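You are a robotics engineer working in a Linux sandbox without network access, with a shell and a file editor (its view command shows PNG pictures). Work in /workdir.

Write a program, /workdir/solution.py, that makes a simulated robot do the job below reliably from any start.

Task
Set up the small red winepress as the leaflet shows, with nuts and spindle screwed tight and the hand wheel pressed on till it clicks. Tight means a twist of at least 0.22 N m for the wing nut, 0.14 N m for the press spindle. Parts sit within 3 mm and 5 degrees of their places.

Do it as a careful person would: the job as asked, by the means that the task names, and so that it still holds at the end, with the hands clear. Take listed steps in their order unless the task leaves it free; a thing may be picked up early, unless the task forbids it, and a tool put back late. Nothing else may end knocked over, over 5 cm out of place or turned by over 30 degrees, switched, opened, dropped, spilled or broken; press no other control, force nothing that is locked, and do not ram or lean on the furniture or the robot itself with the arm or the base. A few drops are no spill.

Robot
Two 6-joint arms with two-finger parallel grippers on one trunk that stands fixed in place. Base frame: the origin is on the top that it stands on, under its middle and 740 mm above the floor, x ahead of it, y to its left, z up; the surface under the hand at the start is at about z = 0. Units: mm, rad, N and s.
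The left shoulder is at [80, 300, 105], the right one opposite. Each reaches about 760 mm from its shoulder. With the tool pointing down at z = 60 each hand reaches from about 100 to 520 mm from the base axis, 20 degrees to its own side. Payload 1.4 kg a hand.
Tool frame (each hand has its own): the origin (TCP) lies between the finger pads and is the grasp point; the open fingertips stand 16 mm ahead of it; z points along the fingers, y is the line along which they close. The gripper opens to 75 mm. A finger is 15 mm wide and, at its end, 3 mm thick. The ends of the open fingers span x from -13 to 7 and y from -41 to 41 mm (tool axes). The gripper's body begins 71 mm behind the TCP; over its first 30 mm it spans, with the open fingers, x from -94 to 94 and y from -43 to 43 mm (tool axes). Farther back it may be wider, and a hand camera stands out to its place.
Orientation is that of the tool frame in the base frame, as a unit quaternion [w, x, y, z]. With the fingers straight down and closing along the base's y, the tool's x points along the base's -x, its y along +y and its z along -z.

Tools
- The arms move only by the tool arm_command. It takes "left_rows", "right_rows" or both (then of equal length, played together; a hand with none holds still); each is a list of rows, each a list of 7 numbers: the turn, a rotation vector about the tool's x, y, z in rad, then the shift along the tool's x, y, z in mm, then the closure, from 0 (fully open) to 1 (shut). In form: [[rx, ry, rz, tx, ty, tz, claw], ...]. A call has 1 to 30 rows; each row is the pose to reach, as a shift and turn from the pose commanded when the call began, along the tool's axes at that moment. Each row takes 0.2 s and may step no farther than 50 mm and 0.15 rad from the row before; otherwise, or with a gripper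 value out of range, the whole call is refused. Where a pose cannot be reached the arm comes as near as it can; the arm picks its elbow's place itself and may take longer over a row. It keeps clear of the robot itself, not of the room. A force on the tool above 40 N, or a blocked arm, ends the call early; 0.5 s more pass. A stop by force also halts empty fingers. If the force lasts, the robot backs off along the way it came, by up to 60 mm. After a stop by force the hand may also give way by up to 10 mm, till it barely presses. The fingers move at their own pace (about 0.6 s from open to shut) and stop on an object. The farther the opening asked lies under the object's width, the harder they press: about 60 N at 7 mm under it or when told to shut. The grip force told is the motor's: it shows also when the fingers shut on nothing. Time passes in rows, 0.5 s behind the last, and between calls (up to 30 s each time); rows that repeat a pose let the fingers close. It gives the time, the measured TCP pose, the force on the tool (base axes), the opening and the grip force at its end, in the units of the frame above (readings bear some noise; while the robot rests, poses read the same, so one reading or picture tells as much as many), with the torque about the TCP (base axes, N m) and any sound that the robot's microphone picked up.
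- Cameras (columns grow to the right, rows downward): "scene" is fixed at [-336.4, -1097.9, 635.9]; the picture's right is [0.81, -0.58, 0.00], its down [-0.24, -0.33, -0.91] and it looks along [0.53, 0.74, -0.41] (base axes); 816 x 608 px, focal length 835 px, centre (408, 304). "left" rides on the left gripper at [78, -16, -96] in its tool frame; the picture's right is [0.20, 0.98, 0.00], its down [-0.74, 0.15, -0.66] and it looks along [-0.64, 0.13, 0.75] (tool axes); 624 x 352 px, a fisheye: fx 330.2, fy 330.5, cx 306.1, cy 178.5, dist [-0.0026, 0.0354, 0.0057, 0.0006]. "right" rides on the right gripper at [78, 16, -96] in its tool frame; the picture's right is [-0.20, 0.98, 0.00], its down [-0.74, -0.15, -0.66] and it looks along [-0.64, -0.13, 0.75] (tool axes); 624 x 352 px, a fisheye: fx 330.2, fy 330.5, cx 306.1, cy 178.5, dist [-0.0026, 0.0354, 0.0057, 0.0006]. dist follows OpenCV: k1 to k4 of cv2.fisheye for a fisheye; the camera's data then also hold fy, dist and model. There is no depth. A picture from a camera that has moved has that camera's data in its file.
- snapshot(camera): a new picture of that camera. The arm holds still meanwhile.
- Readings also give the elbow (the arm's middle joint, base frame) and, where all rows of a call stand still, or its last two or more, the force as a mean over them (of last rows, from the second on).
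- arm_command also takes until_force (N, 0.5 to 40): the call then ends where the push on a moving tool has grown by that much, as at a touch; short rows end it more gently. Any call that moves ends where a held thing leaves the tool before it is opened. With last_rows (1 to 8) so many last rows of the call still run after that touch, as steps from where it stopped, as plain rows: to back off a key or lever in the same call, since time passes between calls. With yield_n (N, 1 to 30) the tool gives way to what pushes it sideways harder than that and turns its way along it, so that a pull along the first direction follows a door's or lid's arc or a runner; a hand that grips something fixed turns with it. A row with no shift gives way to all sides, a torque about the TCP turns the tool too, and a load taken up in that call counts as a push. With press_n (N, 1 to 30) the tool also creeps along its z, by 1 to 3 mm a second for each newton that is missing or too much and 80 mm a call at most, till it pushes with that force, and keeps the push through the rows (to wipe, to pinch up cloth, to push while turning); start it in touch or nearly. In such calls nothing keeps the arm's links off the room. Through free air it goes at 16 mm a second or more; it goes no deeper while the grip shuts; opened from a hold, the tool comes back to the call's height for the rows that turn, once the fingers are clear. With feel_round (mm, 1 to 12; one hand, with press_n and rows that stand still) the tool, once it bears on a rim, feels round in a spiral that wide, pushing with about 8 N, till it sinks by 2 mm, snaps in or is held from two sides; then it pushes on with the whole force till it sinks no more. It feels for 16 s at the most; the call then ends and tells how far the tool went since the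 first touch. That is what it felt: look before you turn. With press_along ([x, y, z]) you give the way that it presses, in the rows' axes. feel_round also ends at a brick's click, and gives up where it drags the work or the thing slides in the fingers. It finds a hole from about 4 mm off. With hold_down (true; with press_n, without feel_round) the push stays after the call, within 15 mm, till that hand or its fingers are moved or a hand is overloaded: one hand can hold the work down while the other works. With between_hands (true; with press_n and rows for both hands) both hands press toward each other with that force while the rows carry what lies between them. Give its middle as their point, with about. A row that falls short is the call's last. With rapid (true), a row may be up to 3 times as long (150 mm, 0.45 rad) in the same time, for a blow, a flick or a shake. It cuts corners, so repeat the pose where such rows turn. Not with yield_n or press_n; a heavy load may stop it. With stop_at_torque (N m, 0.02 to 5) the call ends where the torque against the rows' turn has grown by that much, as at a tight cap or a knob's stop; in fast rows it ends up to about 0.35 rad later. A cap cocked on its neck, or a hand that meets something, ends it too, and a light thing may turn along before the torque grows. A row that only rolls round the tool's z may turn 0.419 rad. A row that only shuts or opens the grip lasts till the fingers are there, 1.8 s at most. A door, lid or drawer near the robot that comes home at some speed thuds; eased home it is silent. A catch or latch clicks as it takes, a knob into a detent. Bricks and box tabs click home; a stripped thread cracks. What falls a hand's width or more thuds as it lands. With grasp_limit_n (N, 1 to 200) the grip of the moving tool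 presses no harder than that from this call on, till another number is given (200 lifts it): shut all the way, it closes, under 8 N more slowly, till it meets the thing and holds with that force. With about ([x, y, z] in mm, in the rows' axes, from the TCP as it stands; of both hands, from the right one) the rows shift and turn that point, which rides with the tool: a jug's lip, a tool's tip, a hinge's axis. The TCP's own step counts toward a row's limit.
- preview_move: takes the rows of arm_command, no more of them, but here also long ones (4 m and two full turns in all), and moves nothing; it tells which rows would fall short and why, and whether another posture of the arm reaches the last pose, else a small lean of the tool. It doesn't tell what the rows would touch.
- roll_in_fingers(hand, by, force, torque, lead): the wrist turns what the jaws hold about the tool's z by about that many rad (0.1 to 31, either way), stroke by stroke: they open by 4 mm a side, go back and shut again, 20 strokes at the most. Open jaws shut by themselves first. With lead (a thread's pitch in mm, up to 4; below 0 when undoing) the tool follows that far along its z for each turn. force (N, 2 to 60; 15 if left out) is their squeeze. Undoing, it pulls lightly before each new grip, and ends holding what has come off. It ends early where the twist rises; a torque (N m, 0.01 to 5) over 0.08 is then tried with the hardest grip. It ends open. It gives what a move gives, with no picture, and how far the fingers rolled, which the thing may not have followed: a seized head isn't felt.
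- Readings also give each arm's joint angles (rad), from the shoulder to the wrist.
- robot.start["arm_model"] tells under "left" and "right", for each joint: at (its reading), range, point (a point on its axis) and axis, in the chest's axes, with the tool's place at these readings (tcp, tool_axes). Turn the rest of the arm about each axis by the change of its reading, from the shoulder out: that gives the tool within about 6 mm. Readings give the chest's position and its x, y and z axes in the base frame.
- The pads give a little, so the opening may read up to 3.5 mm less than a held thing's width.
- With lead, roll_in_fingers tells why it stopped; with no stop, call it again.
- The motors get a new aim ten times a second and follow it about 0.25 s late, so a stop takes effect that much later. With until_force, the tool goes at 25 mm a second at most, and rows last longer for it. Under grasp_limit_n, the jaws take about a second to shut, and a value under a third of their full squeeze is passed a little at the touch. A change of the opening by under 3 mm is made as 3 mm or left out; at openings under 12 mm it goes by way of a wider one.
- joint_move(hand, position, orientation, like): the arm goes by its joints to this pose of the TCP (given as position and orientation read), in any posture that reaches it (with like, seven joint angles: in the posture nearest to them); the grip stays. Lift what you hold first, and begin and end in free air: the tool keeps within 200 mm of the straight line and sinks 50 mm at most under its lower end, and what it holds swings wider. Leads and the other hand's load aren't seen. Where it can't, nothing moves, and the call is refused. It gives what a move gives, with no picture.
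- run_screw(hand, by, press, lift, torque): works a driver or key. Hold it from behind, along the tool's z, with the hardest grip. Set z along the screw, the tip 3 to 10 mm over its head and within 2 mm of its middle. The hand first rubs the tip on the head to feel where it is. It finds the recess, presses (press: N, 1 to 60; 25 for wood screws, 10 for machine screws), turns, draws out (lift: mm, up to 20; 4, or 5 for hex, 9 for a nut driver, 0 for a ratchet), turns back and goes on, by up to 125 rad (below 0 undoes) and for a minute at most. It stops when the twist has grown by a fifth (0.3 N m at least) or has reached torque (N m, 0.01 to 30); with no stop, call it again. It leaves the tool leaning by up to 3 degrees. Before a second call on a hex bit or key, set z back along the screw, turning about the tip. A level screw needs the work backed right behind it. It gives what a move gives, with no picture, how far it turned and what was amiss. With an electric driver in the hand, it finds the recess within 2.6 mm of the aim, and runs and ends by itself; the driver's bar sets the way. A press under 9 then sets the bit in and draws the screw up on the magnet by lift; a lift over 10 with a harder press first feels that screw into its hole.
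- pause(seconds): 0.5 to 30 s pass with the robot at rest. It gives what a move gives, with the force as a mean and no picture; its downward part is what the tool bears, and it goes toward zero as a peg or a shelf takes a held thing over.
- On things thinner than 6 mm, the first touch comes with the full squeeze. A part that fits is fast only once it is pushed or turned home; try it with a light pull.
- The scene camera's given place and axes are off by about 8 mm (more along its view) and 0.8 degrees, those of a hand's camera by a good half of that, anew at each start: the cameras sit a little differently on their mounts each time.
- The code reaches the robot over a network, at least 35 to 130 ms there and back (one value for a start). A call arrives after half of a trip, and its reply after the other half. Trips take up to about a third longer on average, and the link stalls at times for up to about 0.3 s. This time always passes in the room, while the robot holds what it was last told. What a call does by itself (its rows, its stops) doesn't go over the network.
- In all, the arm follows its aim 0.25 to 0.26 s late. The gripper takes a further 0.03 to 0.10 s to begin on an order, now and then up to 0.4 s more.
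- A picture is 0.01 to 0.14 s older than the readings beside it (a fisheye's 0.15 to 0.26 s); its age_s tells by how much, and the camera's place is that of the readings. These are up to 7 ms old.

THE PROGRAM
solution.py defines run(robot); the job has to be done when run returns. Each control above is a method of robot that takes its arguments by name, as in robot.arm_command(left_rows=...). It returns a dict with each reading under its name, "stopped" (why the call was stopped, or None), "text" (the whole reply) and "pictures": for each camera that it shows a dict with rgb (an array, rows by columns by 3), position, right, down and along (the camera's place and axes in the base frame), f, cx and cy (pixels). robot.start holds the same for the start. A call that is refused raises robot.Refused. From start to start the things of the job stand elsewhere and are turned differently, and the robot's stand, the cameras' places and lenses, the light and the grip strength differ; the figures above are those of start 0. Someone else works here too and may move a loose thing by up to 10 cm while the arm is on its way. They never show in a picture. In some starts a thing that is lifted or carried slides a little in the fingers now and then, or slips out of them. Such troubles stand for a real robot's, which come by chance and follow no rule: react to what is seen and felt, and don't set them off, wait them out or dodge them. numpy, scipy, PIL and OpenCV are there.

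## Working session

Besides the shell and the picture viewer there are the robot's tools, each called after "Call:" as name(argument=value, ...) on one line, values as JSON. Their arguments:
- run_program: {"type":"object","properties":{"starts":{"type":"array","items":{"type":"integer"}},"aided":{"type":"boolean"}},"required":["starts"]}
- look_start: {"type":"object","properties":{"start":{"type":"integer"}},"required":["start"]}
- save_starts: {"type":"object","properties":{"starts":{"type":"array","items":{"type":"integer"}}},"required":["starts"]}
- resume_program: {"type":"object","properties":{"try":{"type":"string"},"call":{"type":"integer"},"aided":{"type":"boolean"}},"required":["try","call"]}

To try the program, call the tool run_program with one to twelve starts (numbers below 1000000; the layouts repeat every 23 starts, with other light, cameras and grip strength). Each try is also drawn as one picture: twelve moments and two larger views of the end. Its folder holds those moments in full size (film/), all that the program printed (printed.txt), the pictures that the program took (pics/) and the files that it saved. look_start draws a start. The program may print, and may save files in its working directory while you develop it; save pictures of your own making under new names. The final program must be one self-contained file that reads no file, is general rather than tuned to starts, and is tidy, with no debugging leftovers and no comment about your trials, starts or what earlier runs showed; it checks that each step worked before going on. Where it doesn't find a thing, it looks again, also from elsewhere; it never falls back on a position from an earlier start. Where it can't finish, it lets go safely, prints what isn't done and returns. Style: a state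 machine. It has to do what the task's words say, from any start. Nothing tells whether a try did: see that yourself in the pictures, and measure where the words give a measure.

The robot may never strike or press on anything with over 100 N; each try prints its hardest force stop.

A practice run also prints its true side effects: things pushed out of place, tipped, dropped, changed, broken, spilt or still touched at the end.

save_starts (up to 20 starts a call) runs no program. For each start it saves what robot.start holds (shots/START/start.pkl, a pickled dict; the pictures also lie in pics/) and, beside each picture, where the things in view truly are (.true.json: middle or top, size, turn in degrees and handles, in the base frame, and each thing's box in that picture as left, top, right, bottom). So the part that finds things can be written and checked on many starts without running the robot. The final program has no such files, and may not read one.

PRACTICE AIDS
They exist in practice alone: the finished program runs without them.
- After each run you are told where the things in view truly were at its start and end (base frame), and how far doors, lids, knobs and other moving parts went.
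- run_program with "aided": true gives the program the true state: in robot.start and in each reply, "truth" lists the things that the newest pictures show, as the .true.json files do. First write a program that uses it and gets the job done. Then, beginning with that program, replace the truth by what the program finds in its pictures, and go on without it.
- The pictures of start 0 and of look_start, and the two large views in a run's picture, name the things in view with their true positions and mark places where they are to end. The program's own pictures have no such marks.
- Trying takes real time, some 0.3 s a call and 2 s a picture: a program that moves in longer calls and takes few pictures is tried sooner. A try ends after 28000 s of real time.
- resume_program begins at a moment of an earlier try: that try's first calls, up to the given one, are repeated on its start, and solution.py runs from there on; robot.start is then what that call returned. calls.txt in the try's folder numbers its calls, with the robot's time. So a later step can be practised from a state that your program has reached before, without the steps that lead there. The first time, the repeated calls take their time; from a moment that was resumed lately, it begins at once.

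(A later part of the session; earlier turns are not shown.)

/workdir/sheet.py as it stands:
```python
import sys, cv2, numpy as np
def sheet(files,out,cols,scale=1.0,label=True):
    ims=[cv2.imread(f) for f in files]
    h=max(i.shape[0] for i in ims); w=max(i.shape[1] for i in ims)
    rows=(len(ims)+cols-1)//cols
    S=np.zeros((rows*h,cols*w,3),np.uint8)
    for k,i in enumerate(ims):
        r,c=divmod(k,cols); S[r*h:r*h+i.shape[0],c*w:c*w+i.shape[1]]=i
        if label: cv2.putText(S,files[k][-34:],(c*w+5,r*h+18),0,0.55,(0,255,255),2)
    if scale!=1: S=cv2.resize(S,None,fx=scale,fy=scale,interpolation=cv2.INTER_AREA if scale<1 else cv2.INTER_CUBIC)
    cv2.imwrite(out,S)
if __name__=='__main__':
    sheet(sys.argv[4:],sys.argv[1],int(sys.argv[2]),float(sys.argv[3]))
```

View /workdir/v/a.png

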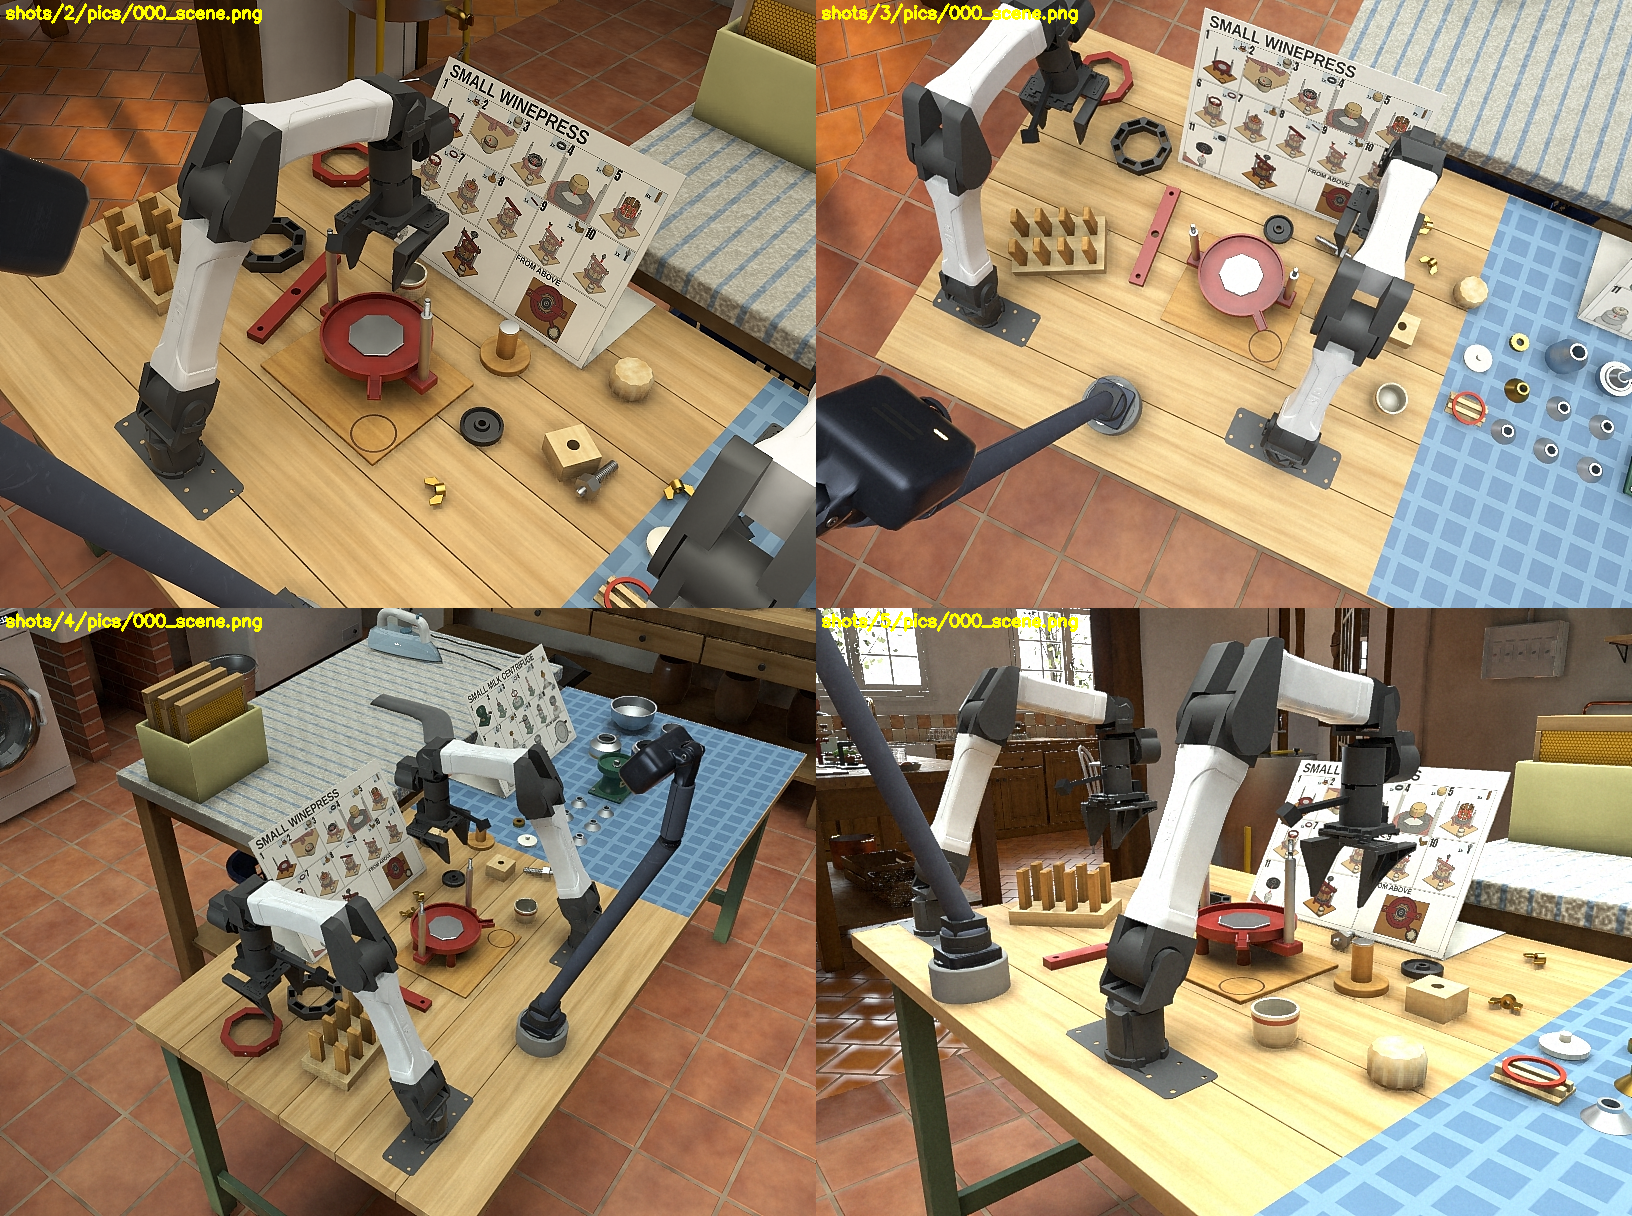

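View /workdir/v/b.png

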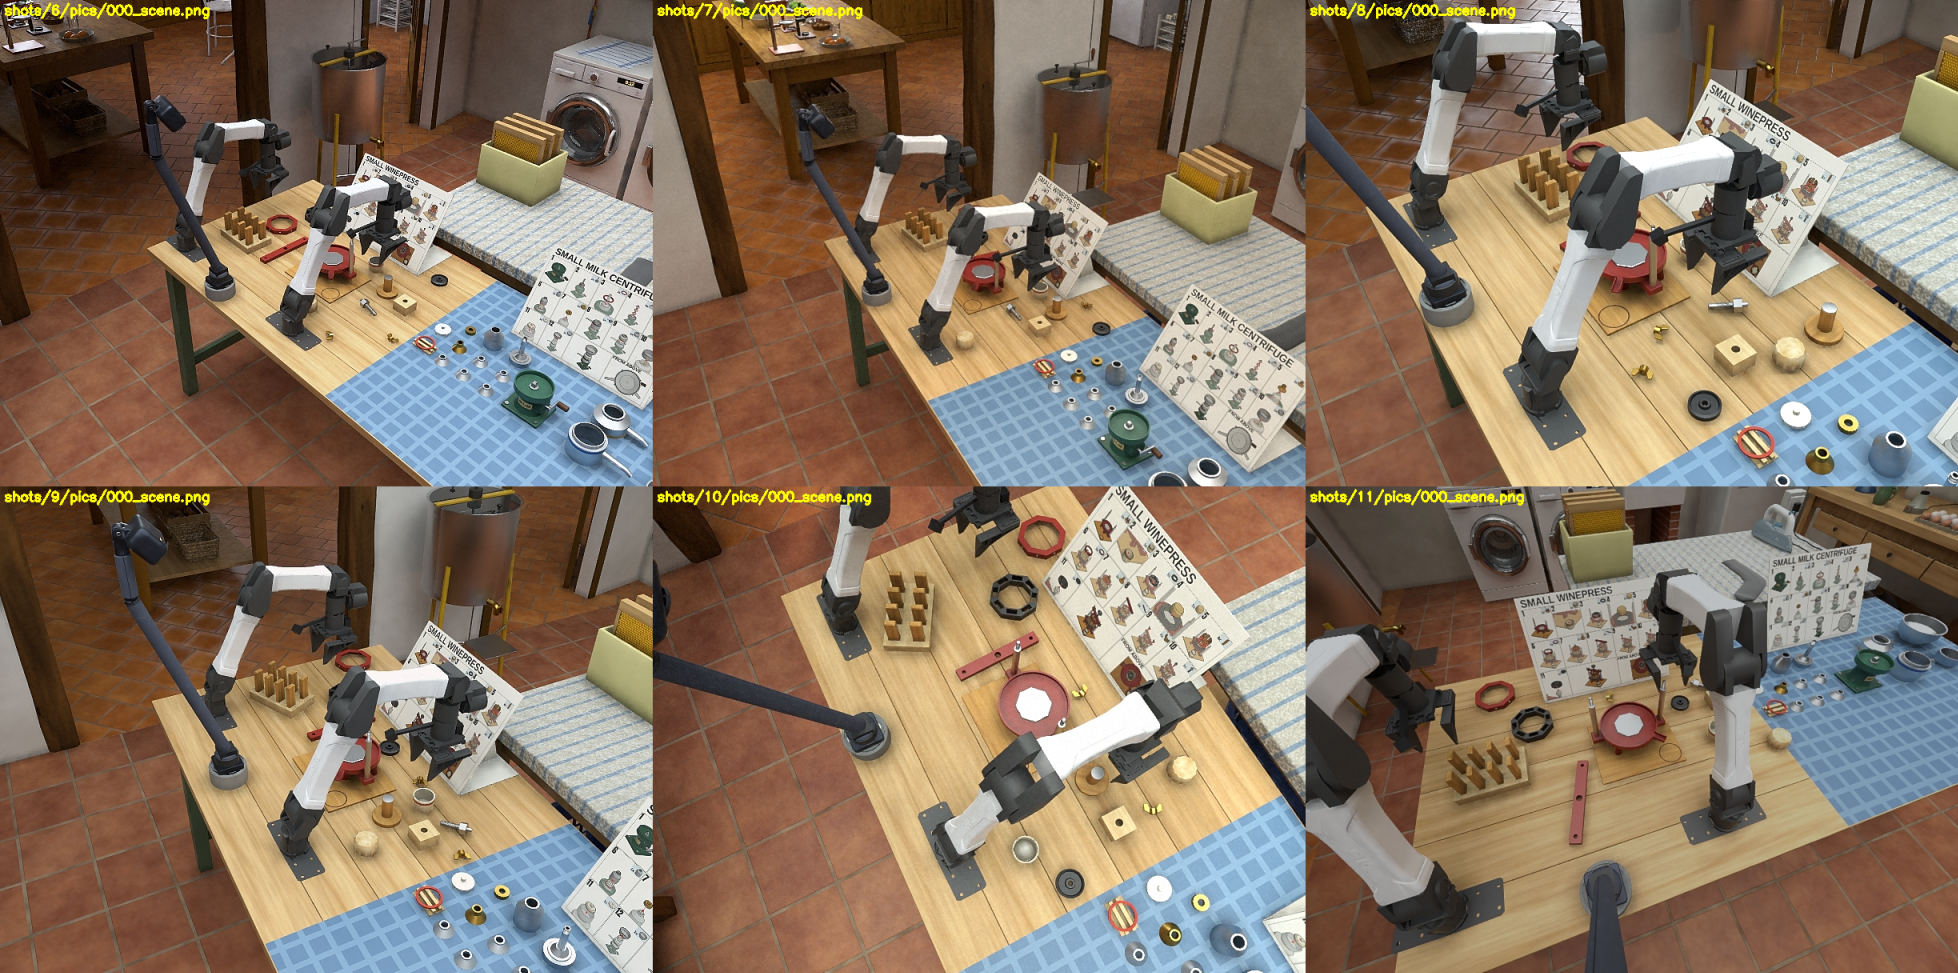

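View /workdir/v/c.png

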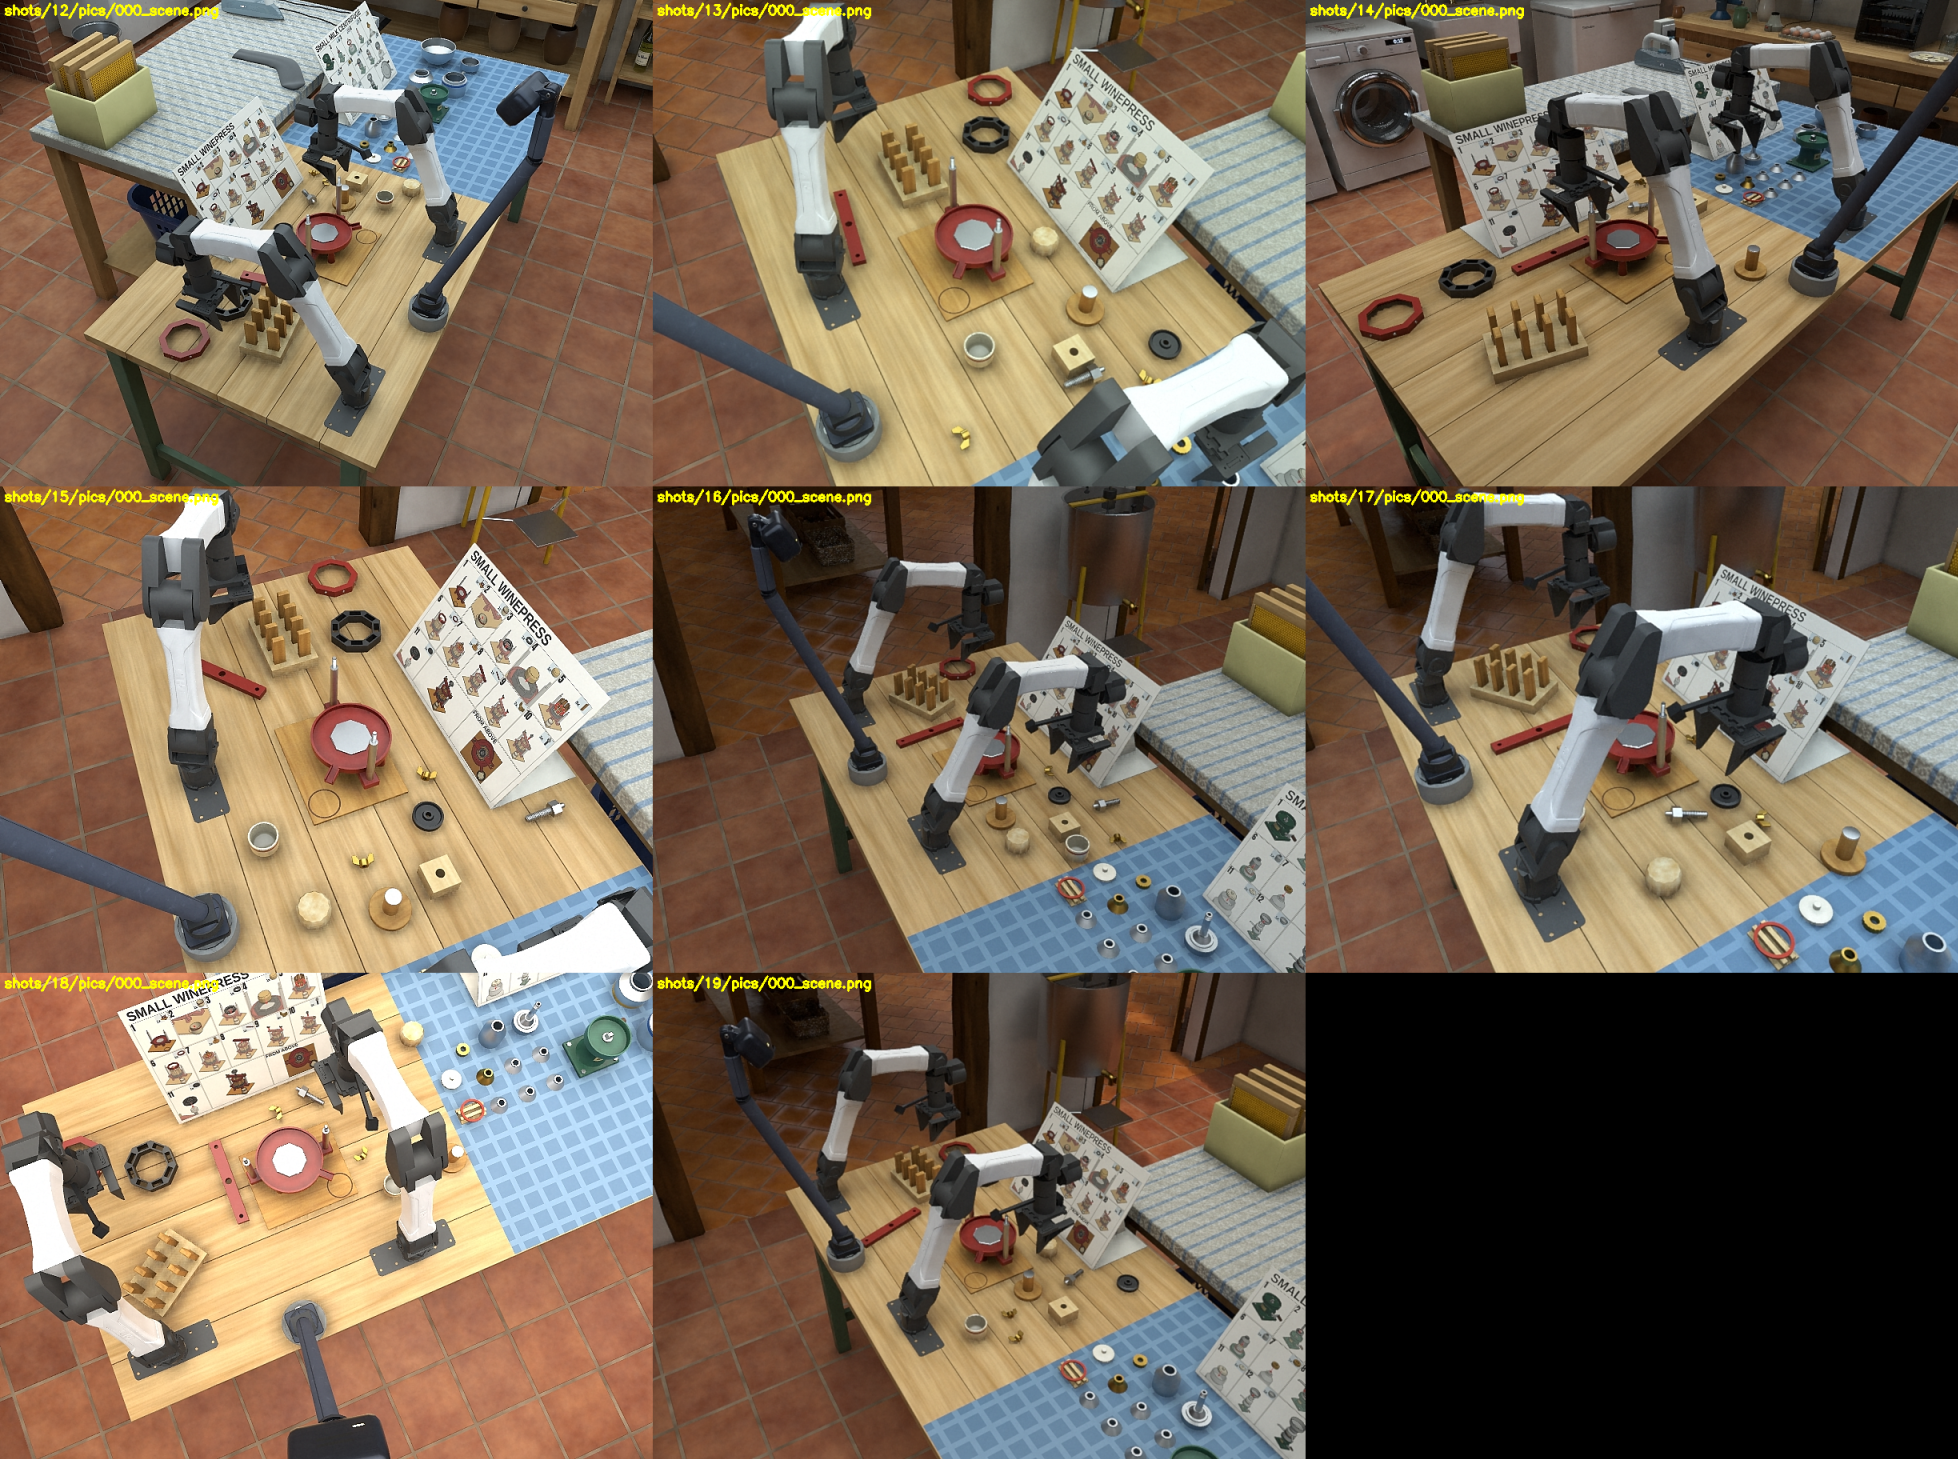

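```bash
cd /workdir; python3 - <<'E'
import json,pickle,glob,os
names=set()
for s in range(24):
    T={}
    for c in ['scene','left','right']:
        for t in json.load(open(f'shots/{s}/pics/000_{c}.true.json'))['things']:
            T[(t['name'],tuple(t['centre']))]=t; names.add((t['name'],tuple(t['size']),t['tilt'],tuple(t['foot_top_z'])))
    st=pickle.load(open(f'shots/{s}/start.pkl','rb'))
    sv=[t for t in T.values() if t['name']=='oak stave']
    import numpy as np
    m=np.mean([t['centre'] for t in sv],0)
    print(s,'L',np.round(st['left_position']).astype(int),'R',np.round(st['right_position']).astype(int),'| staves',len(sv),int(m[0]),int(m[1]),sv[0]['yaw'],'|',' '.join(f"{t['name'].split()[-1]}({int(t['centre'][0])},{int(t['centre'][1])},{int(t['yaw'])})" for t in T.values() if t['name']!='oak stave'))
for n in sorted(names): print(n)
E
```

```text
0 L [398 294 116] R [ 399 -294  121] | staves 8 338 232 -77.0 | beaker(502,-65,-106) ring(523,207,-166) hoop(518,374,-144) parcel(224,-451,164) plunger(394,-291,-97) yoke(390,43,-171) nut(575,-464,2) nut(475,-278,-94)
1 L [190 631 105] R [ 399 -295  133] | staves 8 325 520 -109.0 | beaker(139,94,93) ring(488,545,-90) hoop(539,709,-86) parcel(284,-93,60) plunger(525,-130,-93) yoke(120,477,-154) nut(285,47,-89) nut(594,-29,130)
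2 L [399 298 111] R [ 398 -295  121] | staves 8 239 610 -93.0 | beaker(490,313,-6) ring(395,537,-90) hoop(632,621,3) parcel(579,-34,17) plunger(493,121,167) yoke(354,420,16) nut(478,-177,-36) nut(258,33,-124)
3 L [399 295 122] R [ 399 -294  106] | staves 8 227 231 -64.0 | beaker(212,-437,162) ring(484,189,-92) hoop(595,333,173) parcel(463,-506,13) plunger(315,-295,72) yoke(325,79,6) nut(561,-387,-168) nut(488,-420,-122)
4 L [398 295 116] R [ 399 -293  121] | staves 8 288 242 -86.0 | beaker(208,-297,-111) ring(434,180,-93) hoop(475,326,-102) parcel(561,-417,-44) plunger(451,-490,-145) yoke(331,70,-177) nut(449,-214,142) nut(435,-152,65)
5 L [397 294 117] R [ 399 -295  122] | staves 8 263 211 -51.0 | beaker(193,-380,11) ring(473,86,-88) hoop(535,266,-121) parcel(222,-521,19) plunger(387,-351,-113) yoke(218,-1,177) nut(462,-515,-81) nut(644,-467,-131)
6 L [398 294 118] R [ 398 -299  123] | staves 8 253 203 -91.0 | beaker(478,-249,90) ring(562,134,-96) hoop(410,184,179) parcel(164,-254,5) plunger(413,-365,-80) yoke(313,44,-180) nut(121,-400,-130) nut(255,-535,85)
7 L [397 294 117] R [ 397 -295  122] | staves 8 299 268 -83.0 | beaker(494,-255,92) ring(464,178,-12) hoop(547,338,16) parcel(154,-357,164) plunger(487,-366,-22) yoke(394,37,175) nut(598,-381,128) nut(500,-97,10)
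8 L [397 295 116] R [ 399 -295  121] | staves 8 340 228 -87.0 | beaker(496,-135,-30) ring(483,177,-84) hoop(502,332,-26) parcel(477,-460,-140) plunger(581,-444,9) yoke(376,47,-172) nut(235,-348,-49) nut(316,-283,33)
9 L [400 295 117] R [ 399 -295  121] | staves 8 261 271 -65.0 | beaker(402,-314,-43) ring(444,189,-68) hoop(556,369,-169) parcel(208,-377,-172) plunger(302,-308,-97) yoke(362,62,-178) nut(442,-237,-33) nut(393,-496,-22)
10 L [398 294 117] R [ 398 -295  122] | staves 8 208 235 -119.0 | beaker(195,-371,115) ring(458,171,-81) hoop(603,296,95) parcel(578,-373,51) plunger(397,-303,-40) yoke(350,50,-178) nut(479,-418,151) nut(478,-116,-173)
11 L [397 295 117] R [ 399 -300  122] | staves 8 342 209 -90.0 | beaker(279,-398,146) ring(478,96,-89) hoop(634,197,-45) parcel(205,-553,-169) plunger(567,-549,-107) yoke(209,13,163) nut(512,-147,-16) spindle(468,-447,143)
12 L [399 295 104] R [ 395 -294  124] | staves 8 325 219 -82.0 | beaker(276,-358,33) ring(477,191,-84) hoop(505,346,-84) parcel(229,-457,131) plunger(388,-310,-90) yoke(396,74,11) nut(484,-377,-68) nut(540,-404,14)
13 L [193 628 112] R [ 398 -295  121] | staves 8 332 503 -93.0 | beaker(250,25,-101) ring(549,546,-79) hoop(645,704,-71) parcel(490,188,61) plunger(475,17,-94) yoke(150,422,81) nut(490,-157,118) nut(155,-95,-90)
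14 L [398 299 116] R [ 398 -298  121] | staves 8 254 558 -110.0 | beaker(491,193,-49) ring(528,546,-177) hoop(523,718,-151) parcel(482,-104,21) plunger(119,64,-95) yoke(475,352,-95) nut(667,-35,78) nut(602,-63,-161)
15 L [188 629 113] R [ 400 -295  120] | staves 8 324 569 -89.0 | beaker(133,114,43) ring(493,540,-111) hoop(513,734,-39) parcel(172,-35,89) plunger(294,-77,-172) yoke(170,525,130) nut(471,138,138) nut(285,18,167)
16 L [398 295 116] R [ 399 -295  121] | staves 8 253 238 -65.0 | beaker(329,-485,-87) ring(541,201,173) hoop(429,361,-68) parcel(223,-400,-9) plunger(229,-307,-172) yoke(217,85,6) nut(425,-209,65) nut(438,-492,-27)
17 L [397 295 129] R [ 398 -295  124] | staves 8 231 230 -55.0 | beaker(158,-212,173) ring(451,184,-66) hoop(501,359,-152) parcel(232,-397,19) plunger(518,-508,80) yoke(217,58,3) nut(491,-126,159) nut(459,-375,60)
18 L [398 295 129] R [ 398 -295  124] | staves 8 227 247 -56.0 | beaker(210,-317,56) ring(479,197,-88) hoop(556,352,-48) parcel(546,-515,158) plunger(220,-475,83) yoke(374,41,178) nut(312,-278,116) nut(491,-129,-163)
19 L [396 295 126] R [ 396 -296  127] | staves 8 322 210 -85.0 | beaker(176,-402,162) ring(516,152,-84) hoop(503,293,-92) parcel(491,-247,-159) plunger(363,-347,-82) yoke(160,61,17) nut(278,-394,165) nut(253,-466,-172)
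20 L [399 294 107] R [ 401 -295  120] | staves 8 288 211 -79.0 | beaker(219,-308,-140) ring(484,189,-96) hoop(454,342,92) parcel(171,-418,-51) plunger(505,-477,-44) yoke(291,65,-3) nut(404,-497,-86) nut(446,-38,56)
21 L [399 295 117] R [ 200 -522  123] | staves 8 281 216 -92.0 | beaker(498,-231,143) ring(136,-51,178) hoop(555,162,-123) parcel(174,-362,-114) plunger(369,-359,-126) yoke(412,12,-170) nut(468,-562,-7) nut(209,-458,-30)
22 L [397 295 116] R [ 398 -295  121] | staves 8 288 254 -88.0 | beaker(311,-428,78) ring(462,195,40) hoop(611,366,-100) parcel(335,-322,101) plunger(539,-503,-25) yoke(138,97,-127) nut(468,-224,89) nut(187,-266,132)
23 L [398 295 116] R [ 399 -294  121] | staves 8 338 232 -77.0 | beaker(502,-65,-106) ring(523,207,-166) hoop(518,374,-144) parcel(224,-451,164) plunger(394,-291,-97) yoke(390,43,-171) nut(575,-464,2) nut(475,-278,-94)
('basket hoop', (116.0, 116.0, 17.0), 0, (0.0, 17.0))
('juice beaker', (54.0, 51.0, 40.0), 0, (0.0, 40.0))
('oak plunger', (73.0, 73.0, 66.0), 0, (0.0, 66.0))
('oak stave', (12.0, 26.0, 90.0), 0, (6.0, 96.0))
('pomace parcel', (58.0, 58.0, 36.0), 0, (0.0, 36.0))
('press spindle', (30.0, 26.0, 78.0), 83, (-6.0, 29.0))
('press yoke', (210.0, 28.0, 14.0), 0, (0.0, 14.0))
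('stave ring', (113.0, 113.0, 22.0), 0, (0.0, 22.0))
('wing nut', (38.0, 17.0, 22.0), 90, (0.0, 17.0))
```

```bash
cd /workdir; python3 - <<'E'
import cv2,numpy as np
im=cv2.imread('shots/2/pics/000_scene.png')
src=np.float32([[449,57],[685,176],[584,368],[380,225]])
im2=cv2.imread('shots/1/pics/000_scene.png')
src2=np.float32([[516,24],[724,207],[593,362],[430,184]])
dst=np.float32([[0,0],[1100,0],[1100,780],[0,780]])
a=cv2.warpPerspective(im2,cv2.getPerspectiveTransform(src2,dst),(1100,780),flags=cv2.INTER_LANCZOS4)
cv2.imwrite('v/a.png',a)
E
```

```text
(no output)
```

View /workdir/v/a.png

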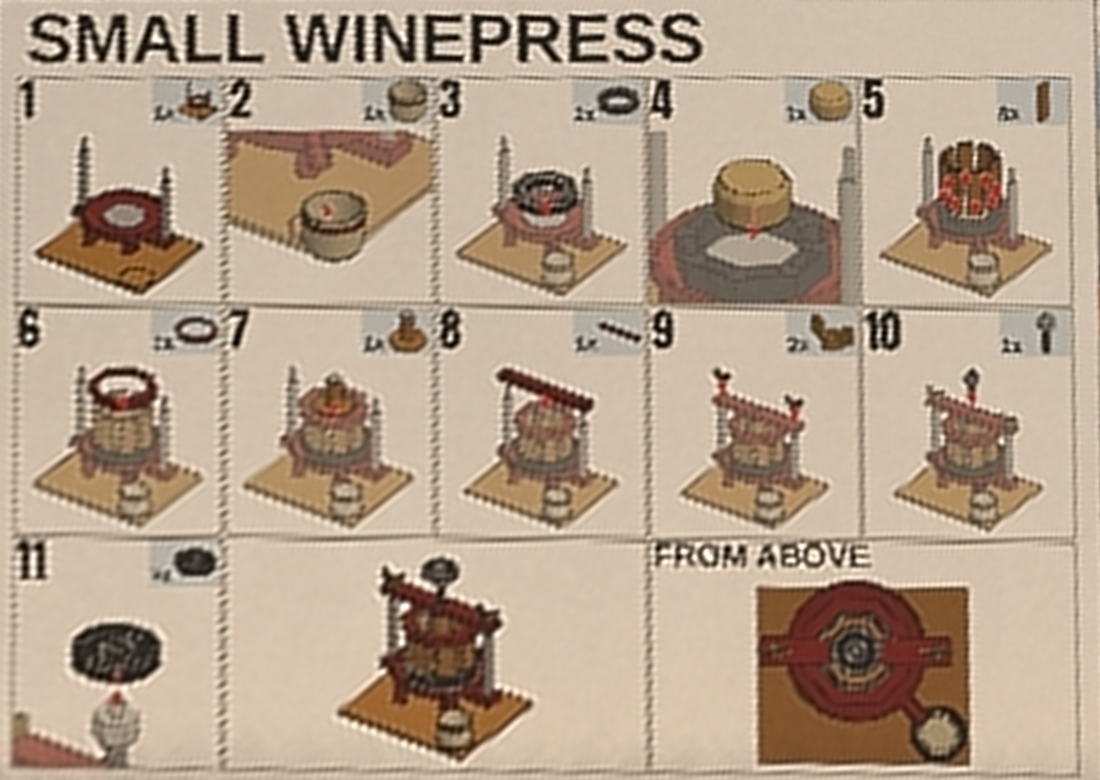

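```bash
cd /workdir; mkdir -p dev; cat > dev/kin0.py <<'E'
import numpy as np, pickle, time
from scipy.spatial.transform import Rotation as Rot
np.set_printoptions(precision=3,suppress=True,linewidth=170)
def rv(v): return Rot.from_rotvec(v).as_matrix()
def Rz(a): return rv([0,0,a])
def Ry(a): return rv([0,a,0])
def Rx(a): return rv([a,0,0])
def pose(R=np.eye(3),p=(0,0,0)):
    T=np.eye(4);T[:3,:3]=R;T[:3,3]=p;return T
def inv(T): return pose(T[:3,:3].T,-T[:3,:3].T@T[:3,3])
SG={'left':np.array([-1,1,1,1,1,-1.]),'right':np.array([1,1,1,1,1,1.])}
def qof(r,h):
    a=np.array(r[h+'_joint angles'])[[0,1,3,4,5,6]].astype(float)
    a[4]-=np.pi/2
    if h=='left': a[[0,4,5]]*=-1
    return a
LO=np.array([-2.58,-1.535,0.035,-1.535,-1.535,-2.059]);HI=np.array([2.58,2.059,3.054,1.535,1.535,2.059])
def fk(q,h,G=(20,105,264,245,60,74,166,44)):
    T=pose(Rz(q[0]),(60,300 if h=='left' else -300,0))
    T=T@pose(Ry(q[1]),(G[0],0,G[1]))@pose(Ry(q[2]),(0,0,G[2]))@pose(Ry(q[3]),(-G[4],0,G[3]))
    T=T@pose(Rx(q[4]),(0,0,G[5]))@pose(Rz(q[5]))@pose(p=(G[7],0,G[6]))
    return T
def Tof(r,h):
    w,x,y,z=r[h+'_orientation'];return pose(Rot.from_quat([x,y,z,w]).as_matrix(),r[h+'_position'])
def quat(R):
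    x,y,z,w=Rot.from_matrix(R).as_quat();return [w,x,y,z]
def ik(T,h,q0):
    from scipy.optimize import least_squares
    def f(q):
        F=fk(q,h);return np.r_[F[:3,3]-T[:3,3],200*Rot.from_matrix(F[:3,:3].T@T[:3,:3]).as_rotvec()]
    s=least_squares(f,np.clip(q0,LO+1e-3,HI-1e-3),bounds=(LO,HI));return s.x,np.linalg.norm(s.fun)
E
python3 - <<'E'
import sys; sys.path.insert(0,'/workdir/dev')
from kin0 import *
for s in (0,1,21):
    st=pickle.load(open(f'/workdir/shots/{s}/start.pkl','rb'))
    for h in ('left','right'):
        q=qof(st,h);F=fk(q,h);T=Tof(st,h)
        print(s,h,q,F[:3,3]-T[:3,3],Rot.from_matrix(F[:3,:3].T@T[:3,:3]).as_rotvec())
        c=st['pictures'][h];C=pose(np.c_[c['right'],c['down'],c['along']],c['position']);X=inv(T)@C
        print('   cam',X[:3,3],Rot.from_matrix(X[:3,:3]).as_rotvec(),c['f'],c['fy'],c['cx'],c['cy'],c['dist'])
E
```

```text
0 left [-0.007  0.435  1.33   1.382  0.014 -0.01 ] [-0.196  0.605  0.468] [ 0.     0.    -0.001]
   cam [ 77.24  -15.943 -96.123] [-0.6   -0.488  1.303] 330.2 330.5 306.1 178.5 [-0.003  0.035  0.006  0.001]
0 right [ 0.009  0.456  1.285  1.422 -0.014  0.009] [ 0.115 -0.065 -0.023] [ 0.002 -0.002 -0.002]
   cam [ 77.698  16.211 -95.578] [-0.516 -0.631  1.691] 330.2 330.5 306.1 178.5 [-0.003  0.035  0.006  0.001]
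1 left [ 1.084  0.375  1.459  1.288 -0.012  1.079] [-0.535 -0.003  0.369] [0.001 0.    0.001]
   cam [ 79.158 -15.17  -96.202] [-0.599 -0.489  1.304] 330.2 330.5 306.1 178.5 [-0.003  0.035  0.006  0.001]
1 right [ 0.009  0.415  1.285  1.419 -0.011  0.01 ] [-0.068 -0.121  0.505] [0.001 0.    0.001]
   cam [ 78.648  16.288 -95.494] [-0.516 -0.634  1.69 ] 330.2 330.5 306.1 178.5 [-0.003  0.035  0.006  0.001]
21 left [-0.009  0.438  1.319  1.388  0.011 -0.01 ] [0.094 0.017 0.651] [-0.001  0.    -0.001]
   cam [ 79.018 -16.506 -96.124] [-0.598 -0.489  1.304] 330.2 330.5 306.1 178.5 [-0.003  0.035  0.006  0.001]
21 right [-0.871  0.065  1.77   1.312  0.012 -0.871] [0.155 0.069 0.361] [0.    0.001 0.002]
   cam [ 78.479  16.06  -95.676] [-0.515 -0.633  1.689] 330.2 330.5 306.1 178.5 [-0.003  0.035  0.006  0.001]
```

```bash
cd /workdir; cat > dev/base0.py <<'E'
import os,sys
LOG=[]
class Bot:
    def __init__(s,robot):
        s.r=robot;s.last=robot.start;s.cmd={h:Tof(robot.start,h) for h in('left','right')};s.claw={'left':0,'right':0}
        LOG.append(('start',{},robot.start))
    def call(s,name,**k):
        t=time.time();r=getattr(s.r,name)(**k);LOG.append((name,k,r))
        if 'left_position' in r or 'right_position' in r: s.last={**s.last,**r}
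        return r
    def jm(s,h,T):
        r=s.call('joint_move',hand=h,position=list(map(float,T[:3,3])),orientation=list(map(float,quat(T[:3,:3]))));s.cmd[h]=T.copy();return r
    def rows(s,h,Ts,claw=None,**k):
        if claw is not None:s.claw[h]=claw
        rows=[]
        for T in Ts:
            D=inv(s.cmd[h])@T;rows.append([*map(float,Rot.from_matrix(D[:3,:3]).as_rotvec()),*map(float,D[:3,3]),float(s.claw[h])])
        r=s.call('arm_command',**{h+'_rows':rows},**k);s.cmd[h]=Ts[-1].copy();return r
    def line(s,h,T,step=30,astep=0.1,**k):
        A=s.cmd[h];w=Rot.from_matrix(A[:3,:3].T@T[:3,:3]).as_rotvec();d=T[:3,3]-A[:3,3]
        n=int(max(1,np.ceil(np.linalg.norm(d)/step),np.ceil(np.linalg.norm(w)/astep)))
        Ts=[pose(A[:3,:3]@rv(w*i/n),A[:3,3]+d*i/n) for i in range(1,n+1)]
        for i in range(0,n,30): r=s.rows(h,Ts[i:i+30],**k)
        return r
    def err(s,h):
        T=Tof(s.last,h);return np.r_[T[:3,3]-s.cmd[h][:3,3],np.degrees(Rot.from_matrix(T[:3,:3]@s.cmd[h][:3,:3].T).as_rotvec())]
def tool(p,az=0,tilt=0,roll=0):
    return pose(Rz(np.radians(az))@Ry(np.pi-np.radians(tilt))@Rz(np.radians(roll)),p)
def dump():
    pickle.dump(LOG,open('log.pkl','wb'))
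E
cat > dev/e1.py <<'E'
def run(robot):
    b=Bot(robot);print(os.getcwd(),os.listdir('.'),os.cpu_count(),[k for k in dir(robot) if k[0]!='_'])
    print(robot.start.get('truth'))
    h='left'
    t=time.time()
    T=Tof(b.last,h);T[2,3]=170
    r=b.jm(h,tool((200,600,200),65,30));print(r['text'],list(r['pictures']),time.time()-t);t=time.time()
    r=b.line(h,tool((380,420,260),20,50));print(r['text'],list(r['pictures']),time.time()-t,b.err(h));t=time.time()
    r=b.call('snapshot',camera=h);print(r['text'],list(r),list(r['pictures']),time.time()-t);t=time.time()
    for p,az,tilt in [((500,400,330),10,85),((580,380,300),10,90),((580,270,300),0,90),((580,160,300),-10,90),((560,160,220),-10,90),((560,280,230),0,90),((560,380,200),10,90),
        ((420,260,260),-5,40),((380,250,220),-5,25),((330,250,200),-5,15),((300,150,150),-30,15),((330,50,100),-40,15),((450,0,120),-35,30),((520,90,120),-25,30)]:
        r=b.line(h,tool(p,az,tilt));r2=b.call('snapshot',camera=h);print(p,b.err(h),r['stopped'],r[h+'_force'],qof(r,h),time.time()-t);t=time.time()
        print([ (x['name'],x['centre']) for x in r2.get('truth',[]) if 'stave' not in x['name']] if isinstance(r2.get('truth'),list) else r2.get('truth'))
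    dump()
E
cat dev/kin0.py dev/base0.py dev/e1.py > solution.py
```

```text
(no output)
```

Call:
run_program(starts=[1], aided=true)

```text
start 1: the program ran to its end; ended at 26 s after 31 calls; force stops 0; side effects: none; picture: runs/004_start1/film.png
truly, at the start (base frame, mm): juice beaker middle [139.0, 94.0, 20.0], turned 93.0 degrees; stave ring middle [488.0, 545.0, 11.0], turned -90.0 degrees; oak stave middle [320.0, 591.0, 51.0], turned -109.0 degrees; oak stave middle [305.0, 550.0, 51.0], turned -109.0 degrees; oak stave middle [291.0, 510.0, 51.0], turned -109.0 degrees; oak stave middle [277.0, 469.0, 51.0], turned -109.0 degrees; oak stave middle [374.0, 572.0, 51.0], turned -109.0 degrees; oak stave middle [360.0, 531.0, 51.0], turned -109.0 degrees; oak stave middle [346.0, 491.0, 51.0], turned -109.0 degrees; oak stave middle [332.0, 450.0, 51.0], turned -109.0 degrees; basket hoop middle [539.0, 709.0, 9.0], turned -86.0 degrees; pomace parcel middle [284.0, -93.0, 18.0], turned 60.0 degrees; oak plunger middle [525.0, -130.0, 33.0], turned -93.0 degrees; press yoke middle [120.0, 477.0, 7.0], turned -154.0 degrees; wing nut middle [285.0, 47.0, 9.0], turned -89.0 degrees; wing nut middle [594.0, -29.0, 9.0], turned 130.0 degrees
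truly, at the end (base frame, mm): juice beaker middle [139.0, 94.0, 20.0], turned 93.0 degrees; stave ring middle [488.0, 545.0, 11.0], turned -90.0 degrees; oak stave middle [320.0, 591.0, 51.0], turned -109.0 degrees; oak stave middle [305.0, 550.0, 51.0], turned -109.0 degrees; oak stave middle [291.0, 510.0, 51.0], turned -109.0 degrees; oak stave middle [374.0, 572.0, 51.0], turned -109.0 degrees; basket hoop middle [539.0, 709.0, 9.0], turned -86.0 degrees; pomace parcel middle [284.0, -93.0, 18.0], turned 60.0 degrees; oak plunger middle [525.0, -130.0, 33.0], turned -93.0 degrees; press yoke middle [120.0, 477.0, 7.0], turned -154.0 degrees; wing nut middle [285.0, 47.0, 9.0], turned -89.0 degrees; wing nut middle [594.0, -29.0, 9.0], turned 130.0 degrees; press spindle middle [463.0, 63.0, 12.0], turned 106.0 degrees; hand wheel middle [480.0, 368.0, 7.0], turned -6.0 degrees; brass top disc middle [378.0, -294.0, 13.0], turned -90.0 degrees; drum hood middle [468.0, -350.0, 30.0], turned -90.0 degrees
 9.0]), ('wing nut', [594.0, -29.0, 9.0])]
(380, 250, 220) [ 1.7    0.3    3.3   -0.433 -1.022 -0.137] None [-0.3, 0.6, -0.8] [-0.157  0.016  1.431  1.241 -0.024 -0.063] 1.8282017707824707
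[('juice beaker', [139.0, 94.0, 20.0]), ('basket hoop', [539.0, 709.0, 9.0]), ('pomace parcel', [284.0, -93.0, 18.0]), ('oak plunger', [525.0, -130.0, 33.0]), ('press yoke', [120.0, 477.0, 7.0]), ('wing nut', [285.0, 47.0, 9.0]), ('wing nut', [594.0, -29.0, 9.0])]
(330, 250, 200) [ 3.6    0.2   -1.5   -0.145 -0.183 -0.107] None [-1.6, -0.1, -0.9] [-0.18  -0.014  1.532  1.36  -0.022 -0.089] 1.6127417087554932
[('juice beaker', [139.0, 94.0, 20.0]), ('basket hoop', [539.0, 709.0, 9.0]), ('pomace parcel', [284.0, -93.0, 18.0]), ('oak plunger', [525.0, -130.0, 33.0]), ('press yoke', [120.0, 477.0, 7.0]), ('wing nut', [285.0, 47.0, 9.0]), ('wing nut', [594.0, -29.0, 9.0])]
(300, 150, 150) [-0.6    1.8    3.5   -0.295 -0.244  0.648] None [-0.2, 0.6, 0.1] [-0.553 -0.04   1.738  1.175 -0.009 -0.04 ] 2.086597442626953
[('juice beaker', [139.0, 94.0, 20.0]), ('basket hoop', [539.0, 709.0, 9.0]), ('pomace parcel', [284.0, -93.0, 18.0]), ('oak plunger', [525.0, -130.0, 33.0]), ('press yoke', [120.0, 477.0, 7.0]), ('wing nut', [285.0, 47.0, 9.0]), ('wing nut', [594.0, -29.0, 9.0])]
(330, 50, 100) [-7.5   84.8   21.4   16.912  0.259  7.472] None [1.6, 21.2, 6.5] [-0.679  0.25   1.566  1.265 -0.241 -0.073] 2.422630548477173
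[('juice beaker', [139.0, 94.0, 20.0]), ('basket hoop', [539.0, 709.0, 9.0]), ('pomace parcel', [284.0, -93.0, 18.0]), ('oak plunger', [525.0, -130.0, 33.0]), ('press yoke', [120.0, 477.0, 7.0]), ('wing nut', [285.0, 47.0, 9.0]), ('wing nut', [594.0, -29.0, 9.0])]
(450, 0, 120) [-3.1    1.6    4.8    0.317 -0.358  0.169] None [0.6, -2.1, 0.4] [-0.665  0.538  1.182  0.899 -0.035 -0.045] 2.253584146499634
[('juice beaker', [139.0, 94.0, 20.0]), ('basket hoop', [539.0, 709.0, 9.0]), ('pomace parcel', [284.0, -93.0, 18.0]), ('oak plunger', [525.0, -130.0, 33.0]), ('press yoke', [120.0, 477.0, 7.0]), ('wing nut', [285.0, 47.0, 9.0]), ('wing nut', [594.0, -29.0, 9.0])]
(520, 90, 120) [-1.     3.     4.5   -0.299 -0.939  0.337] None [-1.0, 0.8, -0.7] [-0.424  0.592  1.103  0.908  0.002  0.009] 1.8355965614318848
[('juice beaker', [139.0, 94.0, 20.0]), ('basket hoop', [539.0, 709.0, 9.0]), ('pomace parcel', [284.0, -93.0, 18.0]), ('oak plunger', [525.0, -130.0, 33.0]), ('press yoke', [120.0, 477.0, 7.0]), ('wing nut', [285.0, 47.0, 9.0]), ('wing nut', [594.0, -29.0, 9.0])]
```

```bash
cd /workdir; ls runs/004_start1 runs/004_start1/pics | head -30; cut -c1-330 runs/004_start1/printed.txt | grep -v "^\[(" | grep -v right_ | head -50; head -5 runs/004_start1/calls.txt | cut -c1-200
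```

```text
runs/004_start1:
calls.txt
film
film.png
log.pkl
pics
printed.txt
solution.py

runs/004_start1/pics:
000_left.json
000_left.png
000_right.json
000_right.png
000_scene.json
000_scene.png
003_left.json
003_left.png
006_left.json
006_left.png
008_left.json
008_left.png
010_left.json
010_left.png
012_left.json
012_left.png
015_left.json
015_left.png
017_left.json
017_left.png
/workdir/runs/004_start1 ['.link', 'solution.py', 'printed.txt', 'pics'] 2 ['Refused', 'start']
[{'name': 'juice beaker', 'centre': [139.0, 94.0, 20.0], 'size': [54.0, 51.0, 40.0], 'yaw': 93.0, 'tilt': 0, 'foot_top_z': [0.0, 40.0]}, {'name': 'stave ring', 'centre': [488.0, 545.0, 11.0], 'size': [113.0, 113.0, 22.0], 'yaw': -90.0, 'tilt': 0, 'foot_top_z': [0.0, 22.0]}, {'name': 'oak stave', 'centre': [320.0, 591.0, 51.0], '
t: 1.2
left_position: [200.0, 600.0, 200.9]
left_orientation: [0.212, -0.515, 0.819, 0.14]
left_force: [-0.1, 0.9, 0.9]
left_ft_torque: [0.01, 0.04, -0.03]
left_opening: 75.0
left_grip_force: 0.0
left_joint angles: [-1.127, -0.049, 0.0, 1.607, 1.07, 1.58, -0.007]
left_elbow: [62.8, 306.1, 369.0]
chest position: [-0.0, 0.0, 105.1]
chest axes: [[1.0, 0.0, 0.0], [0.0, 1.0, 0.0], [0.0, 0.0, 1.0]] [] 0.9141585826873779
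t: 3.5
left_position: [376.1, 418.4, 254.0]
left_orientation: [0.409, -0.16, 0.896, 0.07]
left_force: [-0.7, 0.6, -1.1]
left_ft_torque: [-0.04, -0.01, 0.03]
left_opening: 75.0
left_grip_force: 0.1
left_joint angles: [-0.367, -0.276, 0.0, 1.738, 0.824, 1.557, -0.005]
left_elbow: [11.8, 281.0, 359.0]
left joints allow a turn about the tool's z of: [2.094, -2.094]
chest position: [-0.0, 0.0, 105.1]
chest axes: [[1.0, 0.0, 0.0], [0.0, 1.0, 0.0], [0.0, 0.0, 1.0]] [] 1.7420947551727295 [-3.9   -1.6   -6.    -0.63   0.818  0.105]
taken ['stopped', 'text', 'taken', 'truth', 'pictures'] ['left'] 1.3877134323120117
(500, 400, 330) [-4.3    1.9    5.1    0.054 -0.03   0.475] None [-0.5, -0.6, 0.8] [ 0.257 -0.22   1.883 -0.009  0.072  0.007] 2.481476306915283
(580, 380, 300) [-4.9    2.7   -8.7   -0.011  1.057 -0.345] None [-1.7, 0.1, -0.6] [ 0.155  0.044  1.881 -0.337 -0.014  0.002] 1.7013208866119385
(580, 270, 300) [ 1.1    1.8   -6.7   -0.081  0.648 -0.081] None [1.7, -0.2, 0.2] [-0.079  0.045  1.88  -0.342 -0.077 -0.003] 1.8511364459991455
(580, 160, 300) [-2.5    3.8    1.9   -0.432 -0.288 -0.147] None [-1.5, 0.4, -1.1] [-0.293  0.093  1.812 -0.339 -0.117 -0.005] 1.8487930297851562
(560, 160, 220) [ 0.9    0.7    6.4   -0.344 -0.214 -0.22 ] None [-0.2, -0.8, 1.1] [-0.314  0.106  2.107 -0.646 -0.134 -0.005] 1.8566627502441406
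(560, 280, 230) [ 2.6   -1.1   -0.8    0.    -0.324 -0.   ] None [1.2, 0.0, 0.5] [-0.063  0.037  2.168 -0.639 -0.063  0.002] 1.961085319519043
(560, 380, 200) [-2.9    1.     2.8    0.372 -0.537  0.059] None [-0.6, 0.3, -0.2] [ 0.154  0.089  2.236 -0.764 -0.021  0.005] 1.8100016117095947
(420, 260, 260) [ 0.5    0.2    0.2   -0.032 -0.533 -0.005] None [1.1, 0.9, -0.2] [-0.115 -0.04   1.433  1.042 -0.019 -0.019] 2.9766416549682617
(380, 250, 220) [ 1.7    0.3    3.3   -0.433 -1.022 -0.137] None [-0.3, 0.6, -0.8] [-0.157  0.016  1.431  1.241 -0.024 -0.063] 1.8282017707824707
(330, 250, 200) [ 3.6    0.2   -1.5   -0.145 -0.183 -0.107] None [-1.6, -0.1, -0.9] [-0.18  -0.014  1.532  1.36  -0.022 -0.089] 1.6127417087554932
(300, 150, 150) [-0.6    1.8    3.5   -0.295 -0.244  0.648] None [-0.2, 0.6, 0.1] [-0.553 -0.04   1.738  1.175 -0.009 -0.04 ] 2.086597442626953
(330, 50, 100) [-7.5   84.8   21.4   16.912  0.259  7.472] None [1.6, 21.2, 6.5] [-0.679  0.25   1.566  1.265 -0.241 -0.073] 2.422630548477173
(450, 0, 120) [-3.1    1.6    4.8    0.317 -0.358  0.169] None [0.6, -2.1, 0.4] [-0.665  0.538  1.182  0.899 -0.035 -0.045] 2.253584146499634
(520, 90, 120) [-1.     3.     4.5   -0.299 -0.939  0.337] None [-1.0, 0.8, -0.7] [-0.424  0.592  1.103  0.908  0.002  0.009] 1.8355965614318848
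1 1.2 s joint_move
2 3.5 s arm_command
3 3.6 s snapshot
4 5.6 s arm_command
5 5.7 s snapshot
```

```bash
cd /workdir; python3 sheet.py v/a.png 3 1 $(ls runs/004_start1/pics/*left.png | tail -n +2 | head -15)
```

```text
(no output)
```

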